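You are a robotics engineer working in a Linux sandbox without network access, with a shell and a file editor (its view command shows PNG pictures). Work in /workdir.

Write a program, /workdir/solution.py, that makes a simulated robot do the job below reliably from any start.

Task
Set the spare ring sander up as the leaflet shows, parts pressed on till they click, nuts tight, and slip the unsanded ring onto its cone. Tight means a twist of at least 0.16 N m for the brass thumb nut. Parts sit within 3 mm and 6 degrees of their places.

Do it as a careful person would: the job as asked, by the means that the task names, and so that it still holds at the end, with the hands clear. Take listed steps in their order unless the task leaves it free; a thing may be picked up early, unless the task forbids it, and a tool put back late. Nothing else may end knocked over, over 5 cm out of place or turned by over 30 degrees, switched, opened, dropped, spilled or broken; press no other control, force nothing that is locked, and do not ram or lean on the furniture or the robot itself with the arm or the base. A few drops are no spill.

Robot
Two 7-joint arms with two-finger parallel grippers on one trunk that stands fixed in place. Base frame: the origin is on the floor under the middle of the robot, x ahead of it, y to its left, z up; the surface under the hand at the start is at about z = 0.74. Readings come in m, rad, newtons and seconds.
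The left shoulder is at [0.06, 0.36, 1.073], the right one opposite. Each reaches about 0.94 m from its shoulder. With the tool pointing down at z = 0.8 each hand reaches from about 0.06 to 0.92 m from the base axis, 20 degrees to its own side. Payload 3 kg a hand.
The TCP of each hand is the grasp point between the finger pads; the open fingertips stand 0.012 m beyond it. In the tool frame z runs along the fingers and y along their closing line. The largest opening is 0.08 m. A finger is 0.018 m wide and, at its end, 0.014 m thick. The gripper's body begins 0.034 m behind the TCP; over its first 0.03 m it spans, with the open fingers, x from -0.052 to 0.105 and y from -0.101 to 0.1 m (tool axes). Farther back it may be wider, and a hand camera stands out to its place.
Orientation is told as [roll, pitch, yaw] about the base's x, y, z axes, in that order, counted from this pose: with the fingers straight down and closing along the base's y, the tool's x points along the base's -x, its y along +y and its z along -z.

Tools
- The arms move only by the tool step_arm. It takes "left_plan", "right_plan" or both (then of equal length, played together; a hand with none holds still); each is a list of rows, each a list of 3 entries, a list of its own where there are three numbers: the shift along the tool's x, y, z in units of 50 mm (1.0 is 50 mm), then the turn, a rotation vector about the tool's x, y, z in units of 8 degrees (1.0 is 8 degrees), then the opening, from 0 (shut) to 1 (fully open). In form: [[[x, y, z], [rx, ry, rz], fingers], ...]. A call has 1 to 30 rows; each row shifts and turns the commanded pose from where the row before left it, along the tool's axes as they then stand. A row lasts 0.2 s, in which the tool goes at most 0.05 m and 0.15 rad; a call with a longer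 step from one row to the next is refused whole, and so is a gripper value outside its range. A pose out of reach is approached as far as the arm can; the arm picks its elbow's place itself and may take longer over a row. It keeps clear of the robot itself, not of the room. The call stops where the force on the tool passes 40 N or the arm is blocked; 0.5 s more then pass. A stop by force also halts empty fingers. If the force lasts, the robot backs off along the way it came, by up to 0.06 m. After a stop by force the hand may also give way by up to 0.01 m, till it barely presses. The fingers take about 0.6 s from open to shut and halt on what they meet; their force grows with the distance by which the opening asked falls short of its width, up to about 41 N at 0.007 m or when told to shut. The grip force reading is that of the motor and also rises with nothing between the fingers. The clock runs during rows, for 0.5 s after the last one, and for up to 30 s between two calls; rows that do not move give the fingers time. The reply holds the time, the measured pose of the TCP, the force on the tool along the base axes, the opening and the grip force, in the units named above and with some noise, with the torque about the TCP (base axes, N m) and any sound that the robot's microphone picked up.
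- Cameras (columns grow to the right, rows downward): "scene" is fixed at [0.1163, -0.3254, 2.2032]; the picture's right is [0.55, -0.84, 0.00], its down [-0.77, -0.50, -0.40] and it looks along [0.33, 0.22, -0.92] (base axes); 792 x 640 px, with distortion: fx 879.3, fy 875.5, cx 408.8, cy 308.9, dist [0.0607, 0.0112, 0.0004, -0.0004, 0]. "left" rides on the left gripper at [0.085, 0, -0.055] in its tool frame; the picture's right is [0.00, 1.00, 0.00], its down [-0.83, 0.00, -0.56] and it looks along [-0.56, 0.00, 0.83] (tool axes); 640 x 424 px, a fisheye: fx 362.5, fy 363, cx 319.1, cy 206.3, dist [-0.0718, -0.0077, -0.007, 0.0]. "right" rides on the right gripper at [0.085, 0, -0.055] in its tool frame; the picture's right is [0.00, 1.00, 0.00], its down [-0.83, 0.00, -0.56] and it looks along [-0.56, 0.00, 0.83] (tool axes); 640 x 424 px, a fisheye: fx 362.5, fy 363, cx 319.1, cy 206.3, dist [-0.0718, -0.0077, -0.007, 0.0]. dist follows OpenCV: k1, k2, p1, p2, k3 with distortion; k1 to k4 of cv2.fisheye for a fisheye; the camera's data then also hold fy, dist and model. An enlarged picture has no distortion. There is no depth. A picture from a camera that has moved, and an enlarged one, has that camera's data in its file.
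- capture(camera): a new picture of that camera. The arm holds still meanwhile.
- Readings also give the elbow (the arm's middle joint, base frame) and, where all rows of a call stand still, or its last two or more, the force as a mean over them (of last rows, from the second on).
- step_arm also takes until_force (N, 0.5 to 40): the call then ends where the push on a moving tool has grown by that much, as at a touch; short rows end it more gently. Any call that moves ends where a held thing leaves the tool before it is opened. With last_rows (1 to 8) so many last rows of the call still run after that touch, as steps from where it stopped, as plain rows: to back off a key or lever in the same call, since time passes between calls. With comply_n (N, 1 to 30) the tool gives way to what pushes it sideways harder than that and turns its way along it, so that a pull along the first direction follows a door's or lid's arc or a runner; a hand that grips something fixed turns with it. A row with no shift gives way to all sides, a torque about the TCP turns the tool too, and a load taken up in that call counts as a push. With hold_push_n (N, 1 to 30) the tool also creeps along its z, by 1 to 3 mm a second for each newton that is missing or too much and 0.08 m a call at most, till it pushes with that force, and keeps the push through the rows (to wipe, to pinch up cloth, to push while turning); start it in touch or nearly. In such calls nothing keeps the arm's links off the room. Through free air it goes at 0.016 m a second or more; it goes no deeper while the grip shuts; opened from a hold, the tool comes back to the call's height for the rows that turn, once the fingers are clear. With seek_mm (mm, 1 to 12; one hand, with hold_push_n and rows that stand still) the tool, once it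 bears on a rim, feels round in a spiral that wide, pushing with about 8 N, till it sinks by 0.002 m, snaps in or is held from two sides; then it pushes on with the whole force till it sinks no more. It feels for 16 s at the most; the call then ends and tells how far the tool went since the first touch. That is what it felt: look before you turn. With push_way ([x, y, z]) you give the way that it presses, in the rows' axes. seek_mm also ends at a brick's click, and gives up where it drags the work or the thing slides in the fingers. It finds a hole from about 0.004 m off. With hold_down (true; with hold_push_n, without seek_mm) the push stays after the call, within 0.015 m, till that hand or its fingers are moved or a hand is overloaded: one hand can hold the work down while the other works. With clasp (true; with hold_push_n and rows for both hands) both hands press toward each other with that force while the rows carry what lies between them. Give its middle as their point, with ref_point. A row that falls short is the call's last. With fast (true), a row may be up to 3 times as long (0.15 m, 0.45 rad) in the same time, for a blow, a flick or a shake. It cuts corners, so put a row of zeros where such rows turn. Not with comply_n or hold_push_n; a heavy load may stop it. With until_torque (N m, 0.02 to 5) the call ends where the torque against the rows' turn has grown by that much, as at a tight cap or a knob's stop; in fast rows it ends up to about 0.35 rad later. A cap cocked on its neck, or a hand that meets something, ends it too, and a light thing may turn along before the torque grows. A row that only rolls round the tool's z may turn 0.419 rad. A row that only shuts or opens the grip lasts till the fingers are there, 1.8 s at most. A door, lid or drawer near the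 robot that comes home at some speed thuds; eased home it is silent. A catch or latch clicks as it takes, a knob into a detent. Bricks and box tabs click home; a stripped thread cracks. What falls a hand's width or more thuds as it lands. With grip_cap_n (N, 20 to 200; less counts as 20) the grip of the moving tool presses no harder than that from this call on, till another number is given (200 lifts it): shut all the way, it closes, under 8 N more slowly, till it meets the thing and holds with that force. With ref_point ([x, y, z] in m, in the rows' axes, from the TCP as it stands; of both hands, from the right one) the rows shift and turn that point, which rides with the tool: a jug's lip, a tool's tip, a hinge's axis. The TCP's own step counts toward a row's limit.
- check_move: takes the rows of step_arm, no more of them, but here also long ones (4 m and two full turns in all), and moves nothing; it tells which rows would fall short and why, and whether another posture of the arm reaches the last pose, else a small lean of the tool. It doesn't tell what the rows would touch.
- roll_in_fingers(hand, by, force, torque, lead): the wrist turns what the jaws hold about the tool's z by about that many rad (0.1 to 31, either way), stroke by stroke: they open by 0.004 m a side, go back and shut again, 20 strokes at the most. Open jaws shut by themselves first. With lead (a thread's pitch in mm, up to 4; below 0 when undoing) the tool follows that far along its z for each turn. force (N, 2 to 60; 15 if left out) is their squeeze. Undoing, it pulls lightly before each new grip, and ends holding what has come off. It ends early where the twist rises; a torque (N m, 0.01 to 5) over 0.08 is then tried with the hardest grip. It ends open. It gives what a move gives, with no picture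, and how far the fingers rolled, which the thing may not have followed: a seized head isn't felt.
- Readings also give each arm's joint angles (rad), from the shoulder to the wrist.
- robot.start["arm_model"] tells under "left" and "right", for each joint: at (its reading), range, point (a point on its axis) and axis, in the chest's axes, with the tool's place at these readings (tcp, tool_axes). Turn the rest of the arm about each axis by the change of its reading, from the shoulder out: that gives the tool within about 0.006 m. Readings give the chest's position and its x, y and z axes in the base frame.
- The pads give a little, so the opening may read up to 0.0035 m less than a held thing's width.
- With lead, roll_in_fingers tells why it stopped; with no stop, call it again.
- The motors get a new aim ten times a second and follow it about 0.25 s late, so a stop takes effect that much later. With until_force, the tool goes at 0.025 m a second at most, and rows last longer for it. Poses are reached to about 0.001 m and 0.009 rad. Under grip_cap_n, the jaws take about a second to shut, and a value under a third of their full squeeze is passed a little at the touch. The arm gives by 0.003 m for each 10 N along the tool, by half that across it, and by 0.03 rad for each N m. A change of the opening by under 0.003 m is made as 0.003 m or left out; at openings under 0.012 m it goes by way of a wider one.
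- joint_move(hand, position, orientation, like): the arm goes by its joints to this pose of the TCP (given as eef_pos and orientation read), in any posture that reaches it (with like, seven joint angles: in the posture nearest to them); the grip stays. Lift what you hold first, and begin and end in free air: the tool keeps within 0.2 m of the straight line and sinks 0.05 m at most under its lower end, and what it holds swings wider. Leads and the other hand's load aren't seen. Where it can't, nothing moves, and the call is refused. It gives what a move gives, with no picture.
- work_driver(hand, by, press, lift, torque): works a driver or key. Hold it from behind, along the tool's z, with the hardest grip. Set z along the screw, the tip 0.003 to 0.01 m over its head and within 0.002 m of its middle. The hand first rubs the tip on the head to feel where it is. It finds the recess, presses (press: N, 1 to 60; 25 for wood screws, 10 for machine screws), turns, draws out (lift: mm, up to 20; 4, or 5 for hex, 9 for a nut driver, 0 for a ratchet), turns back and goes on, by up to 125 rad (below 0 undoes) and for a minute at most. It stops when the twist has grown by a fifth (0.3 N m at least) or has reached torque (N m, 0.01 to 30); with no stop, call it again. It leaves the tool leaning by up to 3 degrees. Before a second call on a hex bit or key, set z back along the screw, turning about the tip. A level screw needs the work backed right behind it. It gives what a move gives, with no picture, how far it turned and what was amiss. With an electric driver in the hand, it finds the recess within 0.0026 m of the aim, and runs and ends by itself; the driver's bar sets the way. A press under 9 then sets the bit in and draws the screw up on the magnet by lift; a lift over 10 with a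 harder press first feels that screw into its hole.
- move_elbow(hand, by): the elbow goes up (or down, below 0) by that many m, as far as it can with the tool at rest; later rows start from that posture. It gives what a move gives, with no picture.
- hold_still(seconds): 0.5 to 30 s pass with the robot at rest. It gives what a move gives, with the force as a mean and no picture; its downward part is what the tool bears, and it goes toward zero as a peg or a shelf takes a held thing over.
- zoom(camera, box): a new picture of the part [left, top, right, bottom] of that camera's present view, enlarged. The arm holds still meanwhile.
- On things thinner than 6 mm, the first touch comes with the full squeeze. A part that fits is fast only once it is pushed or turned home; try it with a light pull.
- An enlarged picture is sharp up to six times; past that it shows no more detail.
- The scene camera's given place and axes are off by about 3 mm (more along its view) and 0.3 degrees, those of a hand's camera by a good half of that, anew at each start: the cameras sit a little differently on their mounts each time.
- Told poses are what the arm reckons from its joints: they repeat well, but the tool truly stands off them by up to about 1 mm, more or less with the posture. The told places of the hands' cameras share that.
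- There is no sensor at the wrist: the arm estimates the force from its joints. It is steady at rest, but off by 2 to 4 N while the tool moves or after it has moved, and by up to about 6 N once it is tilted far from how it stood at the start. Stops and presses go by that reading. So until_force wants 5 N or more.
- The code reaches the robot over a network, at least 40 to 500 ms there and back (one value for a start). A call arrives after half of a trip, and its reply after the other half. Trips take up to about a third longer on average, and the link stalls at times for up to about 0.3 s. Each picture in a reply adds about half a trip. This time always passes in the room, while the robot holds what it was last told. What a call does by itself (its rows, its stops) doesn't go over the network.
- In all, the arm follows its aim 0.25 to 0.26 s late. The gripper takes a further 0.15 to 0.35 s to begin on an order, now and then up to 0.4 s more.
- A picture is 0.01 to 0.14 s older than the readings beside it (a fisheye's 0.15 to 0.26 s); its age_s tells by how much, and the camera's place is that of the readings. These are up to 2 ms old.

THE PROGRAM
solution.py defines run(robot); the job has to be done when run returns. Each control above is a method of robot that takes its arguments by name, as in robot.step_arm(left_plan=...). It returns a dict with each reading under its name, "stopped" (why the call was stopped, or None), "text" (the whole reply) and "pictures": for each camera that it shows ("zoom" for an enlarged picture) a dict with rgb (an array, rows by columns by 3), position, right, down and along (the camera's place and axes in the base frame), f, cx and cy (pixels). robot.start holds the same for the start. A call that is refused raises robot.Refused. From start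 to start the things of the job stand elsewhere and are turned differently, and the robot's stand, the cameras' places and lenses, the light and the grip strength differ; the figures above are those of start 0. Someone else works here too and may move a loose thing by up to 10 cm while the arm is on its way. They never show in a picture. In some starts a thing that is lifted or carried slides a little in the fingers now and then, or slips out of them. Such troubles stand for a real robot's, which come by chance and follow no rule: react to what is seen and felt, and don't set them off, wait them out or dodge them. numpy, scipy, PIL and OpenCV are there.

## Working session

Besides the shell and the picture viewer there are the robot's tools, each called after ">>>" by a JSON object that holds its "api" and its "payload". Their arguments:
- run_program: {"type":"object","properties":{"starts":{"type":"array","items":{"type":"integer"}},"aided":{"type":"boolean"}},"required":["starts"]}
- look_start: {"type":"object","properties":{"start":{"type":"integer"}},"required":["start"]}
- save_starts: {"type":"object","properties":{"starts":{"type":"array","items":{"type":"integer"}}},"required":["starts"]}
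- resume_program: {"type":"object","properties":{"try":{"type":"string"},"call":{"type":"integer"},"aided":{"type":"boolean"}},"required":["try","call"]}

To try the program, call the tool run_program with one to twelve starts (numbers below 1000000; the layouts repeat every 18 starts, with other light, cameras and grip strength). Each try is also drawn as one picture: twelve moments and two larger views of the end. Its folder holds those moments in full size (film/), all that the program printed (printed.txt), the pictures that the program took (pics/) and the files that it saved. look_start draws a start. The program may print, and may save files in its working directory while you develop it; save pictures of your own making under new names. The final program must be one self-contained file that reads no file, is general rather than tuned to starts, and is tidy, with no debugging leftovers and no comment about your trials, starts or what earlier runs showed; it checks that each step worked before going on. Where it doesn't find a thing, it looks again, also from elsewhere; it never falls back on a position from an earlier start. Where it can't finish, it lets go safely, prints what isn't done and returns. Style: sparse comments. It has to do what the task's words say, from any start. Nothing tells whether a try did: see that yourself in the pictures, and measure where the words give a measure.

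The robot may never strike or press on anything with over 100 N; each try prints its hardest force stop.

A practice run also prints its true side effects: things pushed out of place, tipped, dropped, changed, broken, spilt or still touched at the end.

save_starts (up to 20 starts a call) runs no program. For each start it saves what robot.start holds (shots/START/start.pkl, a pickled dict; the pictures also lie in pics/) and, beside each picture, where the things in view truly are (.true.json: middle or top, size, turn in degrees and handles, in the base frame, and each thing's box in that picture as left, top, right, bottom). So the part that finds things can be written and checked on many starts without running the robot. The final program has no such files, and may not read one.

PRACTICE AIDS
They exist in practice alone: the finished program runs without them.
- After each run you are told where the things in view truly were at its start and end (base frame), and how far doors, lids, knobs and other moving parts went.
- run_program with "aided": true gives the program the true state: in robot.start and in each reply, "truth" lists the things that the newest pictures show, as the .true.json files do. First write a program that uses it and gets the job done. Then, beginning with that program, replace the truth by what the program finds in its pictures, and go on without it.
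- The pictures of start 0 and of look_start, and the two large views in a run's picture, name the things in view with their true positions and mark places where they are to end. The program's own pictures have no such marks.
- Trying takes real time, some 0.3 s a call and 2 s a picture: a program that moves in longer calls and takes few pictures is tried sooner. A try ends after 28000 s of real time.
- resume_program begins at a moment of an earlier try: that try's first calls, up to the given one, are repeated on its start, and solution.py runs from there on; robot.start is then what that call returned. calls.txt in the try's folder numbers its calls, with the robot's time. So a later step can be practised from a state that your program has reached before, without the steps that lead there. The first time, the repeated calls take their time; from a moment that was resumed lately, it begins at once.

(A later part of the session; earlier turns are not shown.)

```bash
cd /workdir && cat src/d_arm.py src/e_plan.py
```

```text
# ---------------------------------------------------------------- arms

UPPER_ARM, FOREARM, FOREARM_SLANT = 0.3266, 0.3928, 12.1 * DEG
FULL_GAP = 0.08


class Trouble(Exception):
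    """A step has not worked."""


def posture(side, hands):
    """Wrist and elbow with the elbow up, and the least room (rad, or 2 cm of reach) left to a limit of the arm."""
    way, shoulder = hands[..., :3, 2], np.array([0.06, 0.36 * side, 1.073])
    wrist = flange = hands[..., :3, 3] - 0.207 * way
    for _ in range(5):
        span = length(wrist - shoulder, axis=-1, keepdims=True)
        ahead = (wrist - shoulder) / span
        up = unit(Z - ahead * ahead[..., 2:])
        bend = np.arccos(np.clip((span ** 2 + FOREARM ** 2 - UPPER_ARM ** 2) / (2 * span * FOREARM), -1, 1))
        fore = ahead * np.cos(bend + FOREARM_SLANT) - up * np.sin(bend + FOREARM_SLANT)
        out = unit(fore - way * (fore * way).sum(-1, keepdims=True))
        wrist = flange - 0.088 * out
    elbow = wrist - FOREARM * (ahead * np.cos(bend) - up * np.sin(bend))
    twist = np.arccos(np.clip((unit(np.cross(way, fore)) * np.cross(ahead, up)).sum(-1), -1, 1))
    pitch = np.arccos(np.clip((fore * way).sum(-1), -1, 1))
    back = -hands[..., :3, 0]
    roll = side * np.arctan2((np.cross(back, out) * way).sum(-1), (back * out).sum(-1))
    roll = (roll + 0.785 + np.pi) % (2 * np.pi) - np.pi
    stretch = (UPPER_ARM + FOREARM - length(wrist - shoulder, axis=-1)) / 0.02
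    return wrist, elbow, np.min([stretch, 2.0 - twist, 2.5 * (pitch - 0.17), 3.0 - pitch, 2.8 - np.abs(roll)], axis=0)


def leaning(yaw, tilt):
    return turn(Z * yaw) @ DOWN @ turn(Y * tilt)


def glide(start, end, long_way=False, stride=0.04):
    """Poses from one to the other on a straight line, the lean and the yaw changing evenly."""
    leans = [swing(-Z, frame[:3, 2]) for frame in (start, end)]
    yaws = [turn_of(turn(-lean) @ frame[:3, :3] @ DOWN)[2] for lean, frame in zip(leans, (start, end))]
    spin = (yaws[1] - yaws[0] + np.pi) % (2 * np.pi) - np.pi
    spin -= long_way * np.sign(spin) * 2 * np.pi
    shift = end[:3, 3] - start[:3, 3]
    count = int(max(length(shift) / stride, np.hypot(spin, length(leans[1] - leans[0])) / 0.12)) + 1
    share = np.arange(1, count + 1)[:, None] / count
    axes = turn(leans[0] + share * (leans[1] - leans[0])) @ turn(Z * (yaws[0] + share * spin)) @ DOWN
    return pose(start[:3, 3] + share * shift, axes)


def apart(one, other):
    """Distance and angle between two frames."""
    return length(one[:3, 3] - other[:3, 3]), length(turn_of(one[:3, :3].T @ other[:3, :3]))


class Arm:
    def __init__(self, robot, name):
        self.robot, self.name, self.side = robot, name, 1 if name == 'left' else -1
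        self.lens = Picture(robot.start['pictures'][name])
        self.eye, self.gap, self.clicks = CAMERA, FULL_GAP, 0
        self.load, self.grip, self.width = None, None, 0
        self.read(robot.start)
        self.aim = self.pose

    def read(self, reply):
        axes = Rotation.from_euler('xyz', reply[self.name + '_orientation']).as_matrix() @ DOWN
        self.pose = pose(reply[self.name + '_eef_pos'], axes)
        self.opening, self.force = reply[self.name + '_opening'], np.array(reply[self.name + '_ft_force'])
        self.clicks += any('heard' in line and 'snap' in line for line in reply['text'].splitlines())
        trace(self, reply)  #DEV
        if self.load and self.opening < 0.4 * self.width:
            self.load.hint, self.load, self.aim = self.pose[:3, 3], None, self.pose
            raise Trouble('it slipped out of the fingers')
        return reply['stopped']

    def follow(self, poses, pace=0.048, rest=0, **options):
        """Moves through the poses at `pace` a row; gives the reason if it was stopped.

        Rows count from the commanded pose, `aim`, and are taken to 0.1 mm."""
        rows, aims = [], [self.aim]
        for there in [*poses, *[None] * rest]:
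            there = aims[-1] if there is None else there
            shift, angle = apart(aims[-1], there)
            for left in range(int(max(shift / pace, angle / 0.147)) + 1, 0, -1):
                step = inverse(aims[-1]) @ there
                step = np.r_[np.round(step[:3, 3] / left, 4), np.round(turn_of(step) / left, 3)]
                rows.append([(step[:3] / 0.05).tolist(), (step[3:] / (8 * DEG)).tolist(), self.gap / FULL_GAP])
                aims.append(aims[-1] @ nudge(step))
        for first in range(0, len(rows), 30):
            stopped = self.read(self.robot.step_arm(**{self.name + '_plan': rows[first:first + 30]}, **options))
            if stopped:
                self.aim = self.pose
                return stopped
        self.aim = aims[-1]
        if not options and apart(aims[0], self.aim)[0] > 0.02:
            off = inverse(self.aim) @ self.pose
            astray = length(off[:3, 3]) > 1.6 * MM or length(turn_of(off)) > 1.2 * DEG
            log('off', (self.pose - self.aim)[:3, 3] / MM, length(turn_of(off)) / DEG, to='log.txt' if astray else 'calls.log')  #DEV
            self.aim = self.aim @ nudge(np.r_[off[:3, 3], turn_of(off)] * (1 if astray else 0.3))
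        return None

    def move(self, poses, pace=0.048, **options):
        stopped = self.follow(poses, pace, **options)
        if stopped:
            raise Trouble(f'the {self.name} arm was stopped: {stopped}')

    def set_gap(self, gap, **options):
        self.gap = min(gap, FULL_GAP)
        self.follow([], rest=1, **options)

    def approach(self, goal, force, pace=1.5 * MM):
        """Goes toward `goal`, giving way sideways, until it is resisted with `force` or something clicks;
        gives the distance left."""
        way, clicks, left = unit((goal - self.aim)[:3, 3]), self.clicks, np.inf
        for _ in range(6):
            stopped = self.follow([goal], pace, rest=2, until_force=force)
            before, left = left, (goal - self.pose)[:3, 3] @ way
            log('approach left', left / MM, 'side', ((self.pose - goal)[:3, 3] + way * left) / MM, 'of', force, 'F', self.force, bool(stopped))  #DEV
            if stopped and 'as much as was asked' in stopped:
                self.aim = shifted(goal, -way * left)
            if not stopped or self.clicks > clicks or before - left < MM:
                break
            goal = pose(self.pose[:3, 3] + way * left, goal[:3, :3])
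        return left

    def feel(self, way):
        """Feels round for the opening while pushing along `way`."""
        self.follow([], rest=3, hold_push_n=10, seek_mm=3, push_way=(way @ self.pose[:3, :3]).tolist())
        self.aim = self.pose

    def picture(self, reply, key):
        picture = Picture(reply['pictures'][key])
        picture.hand = picture.told @ inverse(CAMERA)
        picture.frame = picture.hand @ self.eye
        picture.hiders = hand_solids(picture.hand, self.opening)
        trace_picture(self, reply, picture)  #DEV
        return picture

    def capture(self):
        return self.picture(self.robot.capture(camera=self.name), self.name)

    def zoom(self, points, margin=6 * MM):
        """An enlarged picture of these points."""
        points = apply(inverse(self.pose @ self.eye), points)
        size = np.array(self.lens.rgb.shape[1::-1])
        pixels = np.clip(self.lens.project(points), 0, size)
        low, high = pixels.min(0), pixels.max(0)
        half = np.clip((high - low).max() / 2 + margin * self.lens.focal[0] / length(points.mean(0)), 40, 170)
        middle = np.clip((low + high) / 2, half, size - half).astype(int)
        box = np.r_[middle - int(half), middle + int(half)].tolist()
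        return self.picture(self.robot.zoom(camera=self.name, box=box), 'zoom')

    def calibrate(self):
        """Finds how the camera sits on the hand, from the edges of the finger pads."""
        sights = []
        for gap in (0.024, FULL_GAP):
            self.set_gap(gap)
            self.follow([], rest=1)
            lines = pad_lines(self.opening)
            points = apply(self.pose, np.vstack(lines[0].chains))
            for group in (points,) if gap < FULL_GAP else np.split(points.reshape(-1, 2, 2, 3), 2, axis=1):
                picture = self.zoom(group.reshape(-1, 3))
                picture.hiders = []
                sights.append(Sight(picture, lines, lambda six: (np.eye(4), CAMERA @ nudge(six)), step=0.7 * MM))
        six, share = fit(sights, [1.3 * MM] * 3 + [0.17 * DEG] * 3)
        log('eye', self.name, np.round(six * 1000, 1), round(share, 2))  #DEV
        if share > 0.5:
            self.eye = CAMERA @ nudge(six)


# ---------------------------------------------------------------- planning

class Part:
    def __init__(self, seat):
        self.seat, self.kind = seat, seat.kind
        self.frame = self.hint = None
        self.placed = self.fast = self.done = False

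    def points(self):
        return apply(self.frame, self.kind.points)


class Bench:
    """What stands where, and the ways through it."""

    def __init__(self):
        self.motor, self.leaflets = pose((0, 0, 0.74)), None
        self.parts = [Part(seat) for seat in SEATS]

    @property
    def level(self):
        return self.motor[2, 3]

    def solids(self, but=None, fixed=(*MOTOR, *RACK, *KEEP_OFF)):
        if self.leaflets is None:
            return []
        parts = [(part.kind.shapes, part.frame) for part in self.parts if part.frame is not None and part is not but]
        return [(fixed, self.motor), *((LEAFLET, frame) for frame in self.leaflets), *parts]

    def room(self, points, radii, solids, within=0.02):
        nearest = np.minimum(points[..., 2] - self.level, within)
        for shapes, frame in solids:
            nearest = np.minimum(nearest, distance(shapes, frame, points, within))
        return (nearest - radii).min(-1)

    def clearance(self, arm, hands, gap, solids):
        """The room that hand and arm keep at each pose, beyond what they need."""
        wrist, elbow, _ = posture(arm.side, hands)
        links = np.stack([hands[:, :3, 3] - hands[:, :3, 2] * back for back in (0.2, 0.25)]
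                         + [wrist + (elbow - wrist) * share for share in (0, 0.2, 0.4, 0.6)], 1)
        return np.minimum(self.room(apply(hands, hand_points(gap)), HAND_ROOM, solids),
                          self.room(links, 0.068, solids, 0.085))

    def route(self, arm, goal):
        """Poses that take the hand and its load to `goal` by the lowest free way."""
        solids, start = self.solids(), arm.aim
        gap = arm.opening if arm.load else max(arm.gap, arm.opening)

        def clearance(hands):
            room = self.clearance(arm, hands, gap, solids)
            if arm.load:
                room = np.minimum(room, self.room(apply(hands @ inverse(arm.grip), arm.load.kind.points), 2 * MM, solids))
            return room

        def above(end, height, draw):
            home = unit((np.array([0.06, 0.36 * arm.side, 0]) - end[:3, 3]) * (1, 1, 0))
            return shifted(end, Z * max(0, height - end[2, 3]) + home * draw)

        ends = np.array([start, goal])
        end_room, end_reach = clearance(ends), posture(arm.side, ends)[2].min()
        vias = [[]] + [[above(start, height, draws[0]), above(goal, height, draws[1])]
                       for draws in ((0, 0), (0.06, 0), (0, 0.06), (0.1, 0.1), (0.22, 0.22))
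                       for height in self.level + np.array([0.08, 0.13, 0.19, 0.26, 0.32, 0.4])]
        for wanted, via in itertools.product((10 * MM, 4 * MM, MM), vias):
            for long_way in (False, True):
                corners = [start, *via, goal]
                legs = [(*pair, long_way and k == len(via) // 2) for k, pair in enumerate(zip(corners, corners[1:]))]
                hands = np.vstack([glide(*leg, stride=0.015) for leg in legs])
                if posture(arm.side, hands)[2].min() < min(0, end_reach - 0.05):
                    continue
                away = length(hands[:, None, :3, 3] - ends[:, :3, 3], axis=-1)
                needed = np.minimum(wanted, (end_room + 0.15 * away).min(1) - MM)
                if all((clearance(hands[k::4]) >= needed[k::4]).all() for k in (2, 0, 1, 3) if k < len(hands)):
                    moves = [glide(*leg) for leg in legs if sum(apart(*leg[:2])) > 1e-4]
                    return [hand for move in moves for hand in (*move, move[-1])] or [goal]
        raise Trouble('no free way for the hand')

    def viewpoint(self, arm, points, but=None, axes=None, unlike=None, span=None):
        """The cost and pose of a good view of the points, with the hand in `axes` if given; `unlike` is an eye
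        to keep away from."""
        middle = points.mean(0)
        span = span or max(0.14, 2.5 * length(points - middle, axis=1).max())
        points = points[::len(points) // 40 + 1]
        if axes is None:
            aims = [(0, 0, 1)]
            axes = [leaning(yaw * DEG, tilt * DEG) for yaw in range(0, 360, 30) for tilt in (-20, 0, 17, 34, 50)]
        else:
            aims, axes = [(u, v, 1) for u in (0, -0.35, 0.35) for v in (0, -0.2, -0.36, 0.2)], [axes]
        options = [(pose(middle - each @ apply(CAMERA, unit(np.array([aim])) * span * far)[0], each),
                    2 * (far - 1) + 0.5 * length(aim[:2])) for each in axes for aim in aims for far in (1, 1.3, 1.7)]
        hands, costs = (np.array(each) for each in zip(*options))
        eyes = (hands @ CAMERA)[:, :3, 3]
        costs += 2 * (1 - unit(eyes - middle)[:, 2]) + 2 * length(hands[:, :3, 3] - arm.pose[:3, 3], axis=1)
        costs += 0.3 * length(turn_of(arm.pose[:3, :3].T @ hands[:, :3, :3]), axis=1)
        if unlike is not None:
            costs += 10 * np.maximum(0, 0.5 - length(swing(unit(eyes - middle), unit(unlike - middle)), axis=1))
        costs[(posture(arm.side, hands)[2] < 0.2) | (hands[:, 2, 3] < self.level + 0.07)] = np.inf
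        best = np.inf, None
        for k in np.argsort(costs):
            if costs[k] >= best[0]:
                break
            if self.clearance(arm, hands[k:k + 1], FULL_GAP, self.solids())[0] > 10 * MM:
                hiders = self.solids(but) + hand_solids(hands[k], FULL_GAP)
                cost = costs[k] + 6 * (1 - in_view(points, eyes[k], hiders, 0).mean())
                best = min(best, (cost, hands[k]), key=lambda each: each[0])
        return best

    def stance(self, arms, hands, gap, part, stroke):
        """The first arm and pose from which the hand can come in along `stroke` and touch the part alone."""
        for hand, arm in itertools.product(hands, arms):
            ends = shifted(hand, np.array([0 * stroke, -stroke]))
            if posture(arm.side, ends)[2].min() > 0.3 and self.clearance(arm, ends, gap, self.solids(part)).min() > 0:
                return arm, ends
        raise Trouble('the hand cannot get at it')

    def free_spots(self, part, near):
        """Places on the bench with room round them, those on the way between the points `near` first."""
        grid = np.array([(x, y, 0) for x in np.arange(-0.34, 0.1, 0.03) for y in np.arange(-0.46, 0.47, 0.03)])
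        grid = apply(self.motor, grid)
        size = length(part.kind.points, axis=1).max()
        room = np.min([distance(shapes, frame, grid + Z * height, 0.2) for shapes, frame in self.solids(part)
                       for height in (0.005, 0.088)], axis=0) - size
        costs = sum(length((grid - point)[:, :2], axis=1) for point in near) - 4 * np.minimum(room, 0.09)
        costs += 3 * np.maximum(0, grid[:, 0] - 0.7) + 3 * np.maximum(0, 0.42 - grid[:, 0])
        spots = []
        for k in np.argsort(costs):
            if room[k] > 0.03 and all(length(grid[k] - spot) > 0.1 for spot in spots):
                spots.append(grid[k])
        return spots[:8]


class Choices:
    """What each grip costs an arm with the part at each of `frames`; clashes are looked for only when needed."""

    def __init__(self, bench, arm, part, frames, seated=False, extra=0.0, held=False):
        self.bench, self.arm, self.part, self.frames, self.seated = bench, arm, part, frames, seated
        kind = part.kind
        self.grips, self.widths = (arm.grip[None], [arm.width]) if held else (kind.grips, kind.widths)
        lean = np.arccos(np.clip(-frames[:, 2, :3] @ self.grips[:, :3, 2].T, -1, 1))
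        self.costs = np.full(lean.shape, np.inf)
        rows, columns = np.nonzero(lean < 64 * DEG)
        hands = frames[rows] @ self.grips[columns]
        low = np.minimum((hands[:, 2] @ HAND_CORNERS.T).min(1) - 5 * MM, (hands[:, 2] @ PAD_CORNERS.T).min(1) - MM)
        reach = posture(arm.side, hands)[2]
        costs = 1.5 * lean[rows, columns] ** 2 + 3 * np.maximum(0, 0.6 - reach) + (0 if held else kind.costs[columns] / 2)
        self.costs[rows, columns] = np.where((low > bench.level) & (reach > 0.15), costs, np.inf)
        self.costs += np.reshape(extra, (-1, 1))
        self.best, self.exits = self.costs.min(0), {}

    def confirm(self, grip):
        """Whether the grip's best frame is known to be free; if not, it is looked into."""
        row = self.costs[:, grip].argmin()
        if (row, grip) in self.exits:
            return True
        room, self.exits[row, grip] = self.way_out(self.frames[row], self.grips[grip], self.widths[grip])
        self.costs[row, grip] += max(0, 1 - room / (3 * MM)) ** 2 if room > 0 else np.inf
        self.best[grip] = self.costs[:, grip].min()
        return False

    def way_out(self, frame, grip, width):
        """The room left at the grip and on the best way from it, and the poses of that way."""
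        bench, arm, kind, seat = self.bench, self.arm, self.part.kind, self.part.seat
        hand, others = frame @ grip, bench.solids(self.part)
        everything = [*others, (kind.shapes, frame)]
        if bench.room(apply(hand, hand_points(width + SPARE)), HAND_ROOM, everything, 6 * MM) <= 0:
            return 0, None
        entry = np.linspace(0, seat.depth + 14 * MM, 6) if self.seated else np.zeros(1)
        hands = shifted(hand, entry[:, None] * (bench.motor[:3, :3] @ seat.way))
        room = bench.clearance(arm, hands, width, others).min() * (posture(arm.side, hands)[2].min() > 0.1)
        back = -hand[:3, 2]
        for out in (Z, back, unit(back * (1, 1, 0) + 0.2 * Z)) if room > 0 else ():
            hands = shifted(hand, np.r_[[0 * Z], Z * 0.01 + np.linspace(0, 0.05, 5)[:, None] * out])
            free = min(room, bench.clearance(arm, hands, width + SPARE, everything).min())
            if free > 0 and posture(arm.side, hands)[2].min() > 0 and (
                    self.seated or bench.room(apply(hands[1:] @ inverse(grip), kind.points), MM, others).min() > 0):
                return free, hands[[0, 1, -1]]
        return 0, None

    def forbid(self, frame):
        self.costs[(self.frames[:, :3, :3] * frame[:3, :3]).sum((1, 2)) > 2.8] = np.inf
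        self.best = self.costs.min(0)

    def chosen(self, grip):
        row = self.costs[:, grip].argmin()
        return self.frames[row], self.exits[row, grip]


class Move:
    """One carry: the arm, its grip, the way out from the part, the part's next frame and the way out from that."""

    def __init__(self, cost, take, put, grip):
        self.cost, self.arm, self.seated, self.width = cost, put.arm, put.seated, put.widths[grip]
        self.grip, self.source = put.grips[grip], take.chosen(grip)[1]
        self.frame, self.target = put.chosen(grip)


def pair_up(take, put, limit=np.inf):
    """The cheapest carry between two sets of choices, or None."""
    while True:
        costs = take.best + put.best
        grip = costs.argmin()
        if costs[grip] >= limit:
            return None
        if take.confirm(grip) and put.confirm(grip):
            return Move(costs[grip], take, put, grip)


def best_of(takes, puts, limit=12):
    best = None
    for take, put in zip(takes, puts):
        best = pair_up(take, put, best.cost if best else limit) or best
    return best


def plan(bench, arms, part):
    """The next carry for a part: to its seat if one grip serves both ends, else to a better place on the bench."""
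    kind = part.kind
    goals = bench.motor @ part.seat.frame @ kind.twins
    extra = np.zeros(len(goals))
    if kind.reverse is not None:
        goals, extra = np.r_[goals, goals @ pose(axes=turn(kind.reverse))], np.r_[extra, extra + 3]
    fits = [Choices(bench, arm, part, goals, True, extra + 0.5 * k) for k, arm in enumerate(arms)]

    def grabs(frame):
        return [Choices(bench, arm, part, kind.lying(frame, bench.level) @ kind.twins) for arm in arms]

    def lay(takes, rest, spots, leads_on):
        for place in spots:
            frames, costs = kind.set_down(rest, place)
            puts = [Choices(bench, arm, part, frames, extra=costs + 0.5 * k) for k, arm in enumerate(arms)]
            for _ in range(5):
                move = best_of(takes, puts)
                if not move or leads_on(move.frame):
                    break
                for put in puts:
                    put.forbid(move.frame)
                move = None
            if move:
                return move
        return None

    takes = [Choices(bench, arm, part, part.frame @ kind.twins) for arm in arms]
    move = best_of(takes, fits)
    if not move:
        spots, handiest = bench.free_spots(part, [part.frame[:3, 3], goals[0, :3, 3]]), kind.rests[0]
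        move = lay(takes, handiest, spots, lambda frame: best_of(grabs(frame), fits, 3))
        for rest in kind.rests[1:]:
            move = move or lay(takes, rest, spots, lambda frame: lay(grabs(frame), handiest, spots[:3], lambda _: True))
    if not move:
        raise Trouble('no grip will do')
    return move
```

```bash
cd /workdir && cat src/f_job.py src/z_dev.py
```

```text
# ---------------------------------------------------------------- the job

# Places to look at more closely, in the motor's frame.
STATIONS = [(0.1, 0.15), (0.1, 0.4), (-0.1, 0.4), (-0.3, 0.25), (-0.3, -0.05), (-0.3, -0.35), (-0.05, -0.5),
            (-0.05, -0.22), (0.16, -0.05), (-0.08, 0.15)]
SEEN = 0.4


class Job:
    def __init__(self, robot):
        self.robot, self.bench = robot, Bench()
        self.arms = [Arm(robot, 'right'), Arm(robot, 'left')]  # the one at work comes first
        self.overview, self.sites = [], []

    def park(self, arm):
        arm.move(self.bench.route(arm, pose((0.33, 0.56 * arm.side, 1.12), DOWN)))

    def go(self, arm, goal):
        if arm is not self.arms[0]:
            self.park(self.arms[0])
            self.arms.reverse()
        arm.move(self.bench.route(arm, goal), rest=1)

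    def view(self, points, arms=None, **options):
        """Brings a camera to where it sees the points well; gives its arm."""
        views = [(*self.bench.viewpoint(arm, points, **options), arm) for arm in arms or self.arms]
        _, hand, arm = min(views, key=lambda each: each[0] + (each[2] is not self.arms[0]))
        if hand is None:
            raise Trouble('there is no place to see it from')
        arm.gap = FULL_GAP
        self.go(arm, hand)
        return arm

    # ------------------------------------------------------------ finding

    def survey(self):
        bench, (right, left) = self.bench, self.arms
        for x in (0.58, 0.5, 0.66):
            for arm, y in ((left, 0.36), (left, 0), (right, -0.36)):
                self.go(arm, pose((x, y, 1.22), leaning(0, 25 * DEG)) @ pose(-CAMERA[:3, 3]))
                if arm.eye is CAMERA:
                    arm.calibrate()
                self.overview.append(arm.capture())
            if self.find_motor():
                break
        else:
            raise Trouble('the sander was not found')
        for part in bench.parts:
            if part.seat.pocket is not None:
                part.frame = bench.motor @ part.seat.pocket
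        self.find_leaflet()
        arm = self.arms[0] if bench.motor[1, 3] < 0.03 else left
        bench.motor = self.site(arm, TOP, None)
        for part in bench.parts:
            if part.seat.pocket is not None:
                part.frame = bench.motor @ part.seat.pocket
        for part in sorted(bench.parts, key=lambda each: each.kind is not PAN):
            if part.frame is None:
                self.find(part)
        self.overview = []

    def find_motor(self):
        views = [(picture, picture.likeness(GREEN), picture.uncovered([])) for picture in self.overview]
        places = spot(views, np.array((0.065, 0.085)), (0.45, -0.5, 0.85), (0.95, 0.5, 0.85), [0], 5 * MM)
        for (_, place, _), yaw in itertools.product(places[:2], (0, 10, -10, 22, -22, 35, -35)):
            frame = pose((*place[:2], self.bench.level), turn(Z * yaw * DEG))
            frame, _ = locate(self.overview, MOTOR, frame, (15, 15, 1, 0, 0, 4), step=4 * MM)
            frame, share = locate(self.overview, MOTOR, frame, (4, 4, 1, 0, 0, 1.5), step=3 * MM)
            if share > 0.45:
                self.bench.motor, self.bench.leaflets = frame, []
                return True
        return False

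    def find_leaflet(self):
        bench = self.bench
        solids, middle = bench.solids(fixed=MOTOR), bench.motor[:3, 3]
        views = [(picture, picture.likeness(WHITE), picture.uncovered(solids)) for picture in self.overview]
        for _, place, yaw in spot(views, np.array((0.012, 0.21)), middle + (0.03, -0.7, 0), middle + (0.2, 0.2, 0),
                                  np.arange(-12, 13, 3) * DEG)[:1]:
            frame = pose(place - 12 * MM * X, turn(Z * yaw))
            for sigma in ((6, 40, 0, 0, 0, 2), (3, 8, 0, 0, 0, 1)):
                frame, _ = locate(self.overview, LEAFLET_RIM, frame, sigma, hiders=solids, step=8 * MM)
            bench.leaflets.append(frame)

    def site(self, arm, shapes, axes):
        """The motor's frame as this arm finds it from those shapes, with its hand turned much as in `axes`."""
        bench = self.bench
        for known, known_axes, frame in self.sites:
            if known == (arm, shapes) and length(turn_of(known_axes.T @ axes)) < 35 * DEG:
                return frame
        points = apply(bench.motor, skin([shape for shape in shapes if shape is not HUBS], 6 * MM))
        rest = [shape for shape in MOTOR if shape not in shapes]
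        pictures, eye = [], None
        for _ in range(2):
            try:
                self.view(points, [arm], axes=axes, unlike=eye)
            except Trouble:
                self.view(points, [arm], unlike=eye)
            pictures.append(arm.zoom(points, 12 * MM))
            eye = pictures[-1].frame[:3, 3]
        frame, share = locate(pictures, shapes, bench.motor, (2.5, 2.5, 1.5, 0, 0, 0.3),
                              hiders=bench.solids(fixed=rest), step=MM)
        frame = frame if share > SEEN else bench.motor
        if axes is not None:
            self.sites.append(((arm, shapes), axes, frame))
        return frame

    def candidates(self, part, pictures, low, high):
        """Frames in which the part may lie between two corners, as (score, frame), best first."""
        kind, level = part.kind, self.bench.level
        solids = self.bench.solids(part, MOTOR)
        views = [(picture, picture.likeness(kind.colour), picture.uncovered(solids)) for picture in pictures]
        found = []
        for rest in kind.rests:
            points = apply(kind.standing(rest, 0 * Z), kind.points)
            height = level + 0.7 * points[:, 2].max()
            found += [(score, kind.standing(turn(Z * yaw) @ rest, np.r_[place[:2], level])) for score, place, yaw in spot(
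                views, np.abs(points[:, :2]).max(0), (*low[:2], height), (*high[:2], height), np.arange(0, 180, 15) * DEG)]
        return sorted(found, key=lambda each: -each[0])

    def identify(self, part, place, within):
        """Looks closely for the part round a place; gives whether it is there."""
        kind, bench = part.kind, self.bench
        size = length(kind.points, axis=1).max()
        around = np.r_[place[:2], bench.level + 0.015] + np.vstack(circle((0, 0, 0), max(size, within / 2)))
        arm = self.view(around, but=part, span=max(0.2, 2 * within + size))
        found = self.candidates(part, [arm.capture()], place - within, place + within)
        log('local', [(score, frame[:2, 3] / MM) for score, frame in found[:3]])  #DEV
        if not found:
            return False
        starts = [frame for _, frame in found if apart(frame, found[0][1])[0] < 0.015 + size / 2]
        if kind in (TAPER, CONE):
            starts += [pose(frame[:3, 3], turn(Z * np.pi) @ frame[:3, :3]) for frame in starts]
        picture = arm.zoom(apply(starts[0], kind.points), 15 * MM)
        fits = [locate([picture], kind.shapes, frame, (2 + size / MM / 8,) * 2 + (0.7, 0, 0, 8), hiders=bench.solids(part))
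                for frame in starts]
        frame, share = max(fits, key=lambda each: each[1])
        if share > SEEN + 0.08:
            part.frame = label_upright(picture, frame) if kind is CAPACITOR else frame
        return part.frame is not None

    def find(self, part):
        motor, hint, tried = self.bench.motor, part.hint, []
        log('== find', part.kind.name)  #DEV
        part.hint = None
        if hint is not None and self.identify(part, hint, 0.13):
            return
        for station in [None, *STATIONS]:
            if station:
                points = apply(motor, np.vstack(circle((*station, 0.01), 0.06)))
                self.overview.append(self.view(points, but=part, span=0.3).capture())
            found = self.candidates(part, self.overview, motor[:3, 3] - (0.42, 0.62, 0), motor[:3, 3] + (0.26, 0.53, 0))
            log('spots', station, [(score, frame[:2, 3] / MM) for score, frame in found[:3]])  #DEV
            for score, frame in found:
                if score > 0.3 and all(length(frame[:2, 3] - place) > 0.04 for place in tried):
                    tried.append(frame[:2, 3])
                    if self.identify(part, frame[:3, 3], 0.04):
                        return
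        raise Trouble('it was not found')

    def lose(self, part, why):
        part.hint, part.frame, part.placed = part.frame[:3, 3], None, False
        raise Trouble(why)

    # ------------------------------------------------------------ handling

    def take(self, part, move):
        """Grips and lifts the part; gives False if it lies too differently for this move."""
        arm, kind = move.arm, part.kind
        arm.gap = move.width + SPARE
        self.go(arm, move.source[-1])
        picture = arm.zoom(part.points(), 10 * MM)
        frame, share = locate([picture], kind.shapes, part.frame, (3, 3, 0.7, 0, 0, 3), hiders=self.bench.solids(part))
        if share < SEEN:
            self.lose(part, 'it is not where it was')
        frame = label_upright(picture, frame) if kind is CAPACITOR else frame
        shift, angle = apart(frame, part.frame)
        grip, above, hover = frame @ inverse(part.frame) @ move.source
        part.frame = frame
        if shift > 5 * MM or angle > 6 * DEG:
            return False
        arm.move([above], 0.03, rest=1)
        trouble = 'the fingers met something' if arm.approach(grip, 10, 3 * MM) > 1.5 * MM else None
        if not trouble:
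            arm.set_gap(0, grip_cap_n=kind.squeeze)
            log('gripped', arm.opening / MM, 'for', move.width / MM)  #DEV
            if -3.5 * MM < arm.opening - move.width < 1.5 * MM:
                arm.load, arm.width, arm.grip, part.frame = part, move.width, move.grip, None
            else:
                trouble = 'the fingers did not close on it'
                arm.set_gap(move.width + SPARE)
        arm.move([above, hover], 0.02)
        if trouble:
            raise Trouble(trouble)
        return True

    def check_grip(self, arm):
        """Measures how the load sits in the fingers."""
        kind, frame = arm.load.kind, arm.pose @ inverse(arm.grip)
        picture = arm.zoom(apply(frame, kind.points))
        for wide in (1, 3):
            found, share = locate([picture], kind.shapes, frame, (2 * wide, 0.2, 2 * wide, 1, 3 * wide, 1),
                                  picture.hand @ pose(Z * 6 * MM), self.bench.solids(), MM)
            if share > SEEN:
                arm.grip = inverse(found) @ picture.hand
                return True
        return False

    def let_go(self, arm, move):
        part, arm.load = arm.load, None
        part.frame = arm.pose @ inverse(arm.grip)
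        arm.set_gap(arm.width + SPARE)
        arm.move(shifted(arm.aim, (move.target[1:] - move.target[0])[:, :3, 3]), 0.02, rest=1)

    def set_down(self, arm, move):
        part = arm.load
        self.go(arm, move.target[-1])
        self.check_grip(arm)
        arm.move([shifted(move.frame @ arm.grip, Z * 10 * MM)], 0.03, rest=1)
        arm.approach(shifted(move.frame @ arm.grip, -Z * 0.7 * MM), 6)
        self.let_go(arm, move)
        part.frame = part.kind.lying(part.frame, self.bench.level)

    def put_away(self, arm):
        """Lays down whatever the hand holds."""
        part, bench = arm.load, self.bench
        for place, rest in itertools.product(bench.free_spots(part, [arm.pose[:3, 3]]), part.kind.rests):
            frames, costs = part.kind.set_down(rest, place)
            put = Choices(bench, arm, part, frames, extra=costs, held=True)
            move = pair_up(put, put)
            if move:
                return self.set_down(arm, move)
        raise Trouble('there is no place to lay it down')

    def insert(self, arm, move, site):
        part, seat, clicks = arm.load, arm.load.seat, arm.clicks
        frame, way = site @ inverse(self.bench.motor) @ move.frame, site[:3, :3] @ seat.way
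        ready = way * (seat.depth + 14 * MM)

        def short():
            return (arm.pose - frame @ arm.grip)[:3, 3] @ way

        self.go(arm, shifted(frame @ arm.grip, ready + site[:3, :3] @ seat.aside))
        for _ in range(3):
            if not self.check_grip(arm):
                raise Trouble('it is not seen in the fingers')
            home = frame @ arm.grip
            arm.move(shifted(home, np.array([ready, way * (seat.depth + 4 * MM)])), 0.01, rest=1)
            if arm.approach(shifted(home, way * max(seat.depth - 5 * MM, -MM)), 8, MM) < 2.5 * MM and short() > 0:
                arm.approach(shifted(arm.aim, -way * (short() + 1.5 * MM)), 10, 2.5 * MM)
            if short() > 3.5 * MM:
                arm.feel(-way)
                log('felt', short() / MM, (arm.pose - home)[:3, 3] / MM)  #DEV
            if self.check_grip(arm) and short() < 3.5 * MM:
                break
            arm.move([shifted(arm.aim, ready - way * short())], 4 * MM, rest=1)
        else:
            raise Trouble('it does not go on')
        log('in', short() / MM, 'clicks', arm.clicks - clicks)  #DEV
        if seat.clicks and arm.clicks == clicks:
            arm.approach(shifted(arm.aim, -way * (short() + 4 * MM)), min(18, part.kind.squeeze / 2), 0.8 * MM)
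        part.placed, part.fast = True, arm.clicks > clicks
        self.let_go(arm, move)

    def carry(self, part):
        move = plan(self.bench, self.arms, part)
        arm = move.arm
        log('== carry', part.kind.name, arm.name, describe(move.source[0]), '>', describe(move.target[0]), move.seated, move.cost)  #DEV
        site = move.seated and self.site(arm, part.seat.site, move.target[0, :3, :3])
        if self.take(part, move):
            self.insert(arm, move, site) if move.seated else self.set_down(arm, move)

    # ------------------------------------------------------------ making fast

    def proud(self, part):
        """How far the part stands out of its seat."""
        arm, seat = self.arms[0], part.seat
        for look in range(3):
            if look:
                arm = self.view(part.points(), but=part, unlike=(arm.pose @ CAMERA)[:3, 3])
            frame, share = locate([arm.zoom(part.points())], part.kind.shapes, part.frame, (0.7, 0.7, 2.5, 1, 1, 1),
                                  part.frame, self.bench.solids(part), MM)
            if share > SEEN:
                part.frame = frame
                return (inverse(self.bench.motor) @ frame - seat.frame)[:3, 3] @ seat.way
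        return self.lose(part, 'it is not on its seat')

    def press(self, part):
        """Presses on the part's back with the fingers until it clicks or, if it has no click, stops."""
        seat, bench = part.seat, self.bench
        way, gap = bench.motor[:3, :3] @ seat.way, seat.fork * MM
        back = part.frame[:3, 3] + way * part.kind.points[:, 2].max()
        corners = np.array([(x, 7 * MM * (part.kind in (TAPER, CONE)), z) for x in (-9 * MM, 9 * MM) for z in (-2 * MM, 12 * MM)])
        hands = []
        for lean in sorted(itertools.product((0, 7, -7, 15, -15, 28, -28), repeat=2), key=length):
            for yaw in range(0, 360, 90):
                axes = bench.motor[:3, :3] @ turn(np.r_[lean, 0] * DEG) @ leaning(yaw * DEG, 0)
                ahead = corners @ axes.T @ -way
                if abs(axes[:, 1] @ way) < 0.08:
                    hands.append(pose(back - axes @ corners[ahead > ahead.max() - MM].mean(0), axes))
        arm, (touch, ready) = bench.stance(self.arms, hands, gap, part, -way * 12 * MM)
        log('== press', arm.name, describe(touch))  #DEV
        arm.gap, clicks = gap, arm.clicks
        self.go(arm, ready)
        arm.move([shifted(touch, way * 4 * MM)], 0.01)
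        for force in (20, 30, 38) if seat.clicks else (8,):
            arm.approach(shifted(touch, -way * (4 + 0.35 * force) * MM), force, 0.8 * MM)
            if arm.clicks > clicks:
                part.fast = True
                break
            arm.follow([shifted(touch, way * 2 * MM)], 4 * MM, rest=2)
        arm.move([ready, shifted(ready, Z * 0.04)], 0.01, rest=1)

    def tighten(self, part):
        """Runs the nut down its stud until it is tight."""
        bench = self.bench
        middle = np.r_[part.frame[:2, 3], bench.level + 222 * MM]
        for lean, arm in itertools.product(range(0, 14, 2), self.arms):
            out = unit((middle - (0.06, 0.36 * arm.side, 0)) * (1, 1, 0))
            hand = pose(middle, turn(np.cross(out, Z) * lean * DEG) @ leaning(np.arctan2(out[1], out[0]) - arm.side * 45 * DEG, 0))
            if posture(arm.side, shifted(hand, Z * 0.025))[2] > 0.25:
                break
        else:
            raise Trouble('the hand cannot get at it')
        log('== tighten', arm.name, lean)  #DEV
        arm.gap = 24 * MM + SPARE
        self.go(arm, shifted(hand, Z * 0.025))
        for _ in range(5):
            arm.approach(hand, 8, 4 * MM)
            stopped = arm.read(self.robot.roll_in_fingers(hand=arm.name, by=16, torque=0.3, lead=1))
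            arm.aim = arm.pose
            log('rolled', stopped, (arm.pose - hand)[:3, 3] / MM)  #DEV
            arm.set_gap(24 * MM + SPARE)
            if stopped:
                part.fast = 'torque' in stopped
                break
        arm.move([shifted(arm.aim, Z * 0.025)], 0.01, rest=1)
        part.frame[2, 3] = bench.level + 214 * MM

    def secure(self, part):
        """Checks the part on its seat and makes it fast; gives whether it is done."""
        seat, proud = part.seat, self.proud(part)
        log('proud', proud / MM, 'fast', part.fast)  #DEV
        if part.kind is NUT:
            if part.fast and proud < -4 * MM:
                return True
            self.tighten(part)
        elif proud < 2 * MM and (part.fast or not seat.clicks):
            return True
        elif seat.fork is None:
            part.placed = False
        else:
            self.press(part)
        return False

    def mount(self, part):
        for _ in range(12):
            try:
                if self.arms[0].load:
                    self.put_away(self.arms[0])
                if part.frame is None:
                    self.find(part)
                if not part.placed:
                    self.carry(part)
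                if part.placed and self.secure(part):
                    part.done = True
                    return
            except Trouble as trouble:
                log('TROUBLE', part.kind.name, trouble)  #DEV
                if hopeless(part, trouble): break  #DEV
                print(f'{part.kind.name}: {trouble}')
            except Exception:  #DEV
                log('CRASH', traceback.format_exc()); print('CRASH')  #DEV
                if hopeless(part, ''): break  #DEV
        if not KEEP_ON:  #DEV
            raise Trouble(f'the {part.kind.name} could not be fitted')

    def finish(self):
        for arm in self.arms:
            if arm.load:
                self.put_away(arm)
            self.park(arm)


def run(robot):
    job = Job(robot)
    try:
        job.survey()
        for part in job.bench.parts:
            if skipped(part): continue  #DEV
            job.mount(part)
    except (Trouble, robot.Refused) as trouble:
        print('Stopped:', trouble)
    try:
        job.finish()
    except (Trouble, robot.Refused) as trouble:
        print('Could not clear the hands:', trouble)
    left = [part.kind.name for part in job.bench.parts if not part.done]
    print('Not done: ' + ', '.join(left) if left else 'The sander is set up and the ring is on its cone.')


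import os, time, traceback  #DEV
KEEP_ON, SKIP, T0, STATE = True, (), time.time(), dict(t=0, truth=[], pic=0)  #DEV
NAMES = dict(zip((CAPACITOR, COVER, NUT, FLANGE, DRUM, FELT, COLLAR, PAN, TAPER, CONE, CLAMP, RING), ('black capacitor', 'capacitor cover', 'brass thumb nut', 'steel flange', 'emery drum', 'hard felt wheel', 'black locking collar', 'blue dust pan', 'steel taper', 'sandpaper cone', 'brass clamp ring', 'unsanded ring')))  #DEV
def text(x):  #DEV
    if isinstance(x, (list, tuple, np.ndarray)): return '[' + ' '.join(text(e) for e in x) + ']'  #DEV
    return (f'{x:.2f}' if abs(x) < 10 else f'{x:.1f}') if isinstance(x, (float, np.floating)) else str(x)  #DEV
def log(*words, to='log.txt'):  #DEV
    if STATE['t']: open(to, 'a').write(f"{STATE['t']:.0f} " + ' '.join(text(w) for w in words) + '\n')  #DEV
def describe(h):  #DEV
    lean = swing(-Z, h[:3, 2]); yaw = turn_of(turn(-lean) @ h[:3, :3] @ DOWN)[2]; t = h[:3, :3].T @ lean  #DEV
    return f'{yaw/DEG:.0f}/{t[1]/DEG:.0f}' + (f'/{t[0]/DEG:.0f}' if abs(t[0]) > .02 else '')  #DEV
def trace(arm, reply):  #DEV
    STATE['t'], STATE['truth'] = reply['time_s'], reply.get('truth', STATE['truth'])  #DEV
    STATE['pic'] += STATE['t'] > 0  #DEV
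    extra = [l for l in reply['text'].splitlines() if not l.startswith(('left_', 'right_', 'chest', 'time_s', 'stops so far', 'truth')) and 'until_force' not in l]  #DEV
    log(STATE['pic'], arm.name[0], arm.pose[:3, 3] / MM, describe(arm.pose), 'F', arm.force, 'op', arm.opening / MM, 'q', reply[arm.name + '_joint angles'], 'room', posture(arm.side, arm.pose)[2], 'elbow', (posture(arm.side, arm.pose)[1] - reply[arm.name + '_elbow']) / MM, 'W', round(time.time() - T0), extra, to='calls.log')  #DEV
    if any('heard' in l for l in extra): log('HEARD', [l for l in extra if 'heard' in l])  #DEV
    if reply.get('stopped') and 'as much as was asked' not in reply['stopped']: log('STOPPED', reply['stopped'][:150])  #DEV
def trace_picture(arm, reply, picture):  #DEV
    STATE['truth'] = reply.get('truth', []); STATE['pic'] += 1; picture.number = STATE['pic']  #DEV
    log(STATE['pic'], 'picture', to='calls.log')  #DEV
def audit(pictures, shapes, frame, six, share, sigma):  #DEV
    if not STATE['t']: return  #DEV
    kind = next((k for k in NAMES if k.shapes is shapes), None)  #DEV
    name = kind.name if kind else next(k for k, v in globals().items() if v is shapes)  #DEV
    true = [np.array(t['centre']) - frame[:3, 3] for t in STATE['truth'] if kind and t['name'] == NAMES[kind]]  #DEV
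    numbers = [p.number for p in pictures]  #DEV
    log('fit', name, numbers, 'share', share, 'moved', six[:3] / MM, six[3:] / DEG, *(('true-est', min(true, key=length) / MM) if true else ('at', frame[:3, 3] / MM, turn_of(frame)[2] / DEG)))  #DEV
    import json; open('fits.jsonl', 'a').write(json.dumps(dict(name=name, pics=numbers, share=share, sigma=list(map(float, sigma)), frame=frame.tolist(), cams=[p.frame.tolist() for p in pictures], hiders=[[f.tolist() for _, f in p.hiders] for p in pictures], true=(min(true, key=length) + frame[:3, 3]).tolist() if true else None)) + '\n')  #DEV
def hopeless(part, trouble):  #DEV
    part.troubles = getattr(part, 'troubles', 0) + 1  #DEV
    return KEEP_ON and ('no grip' in str(trouble) or 'not found' in str(trouble) or part.troubles >= 3)  #DEV
def skipped(part):  #DEV
    return part.kind.name in SKIP  #DEV
```

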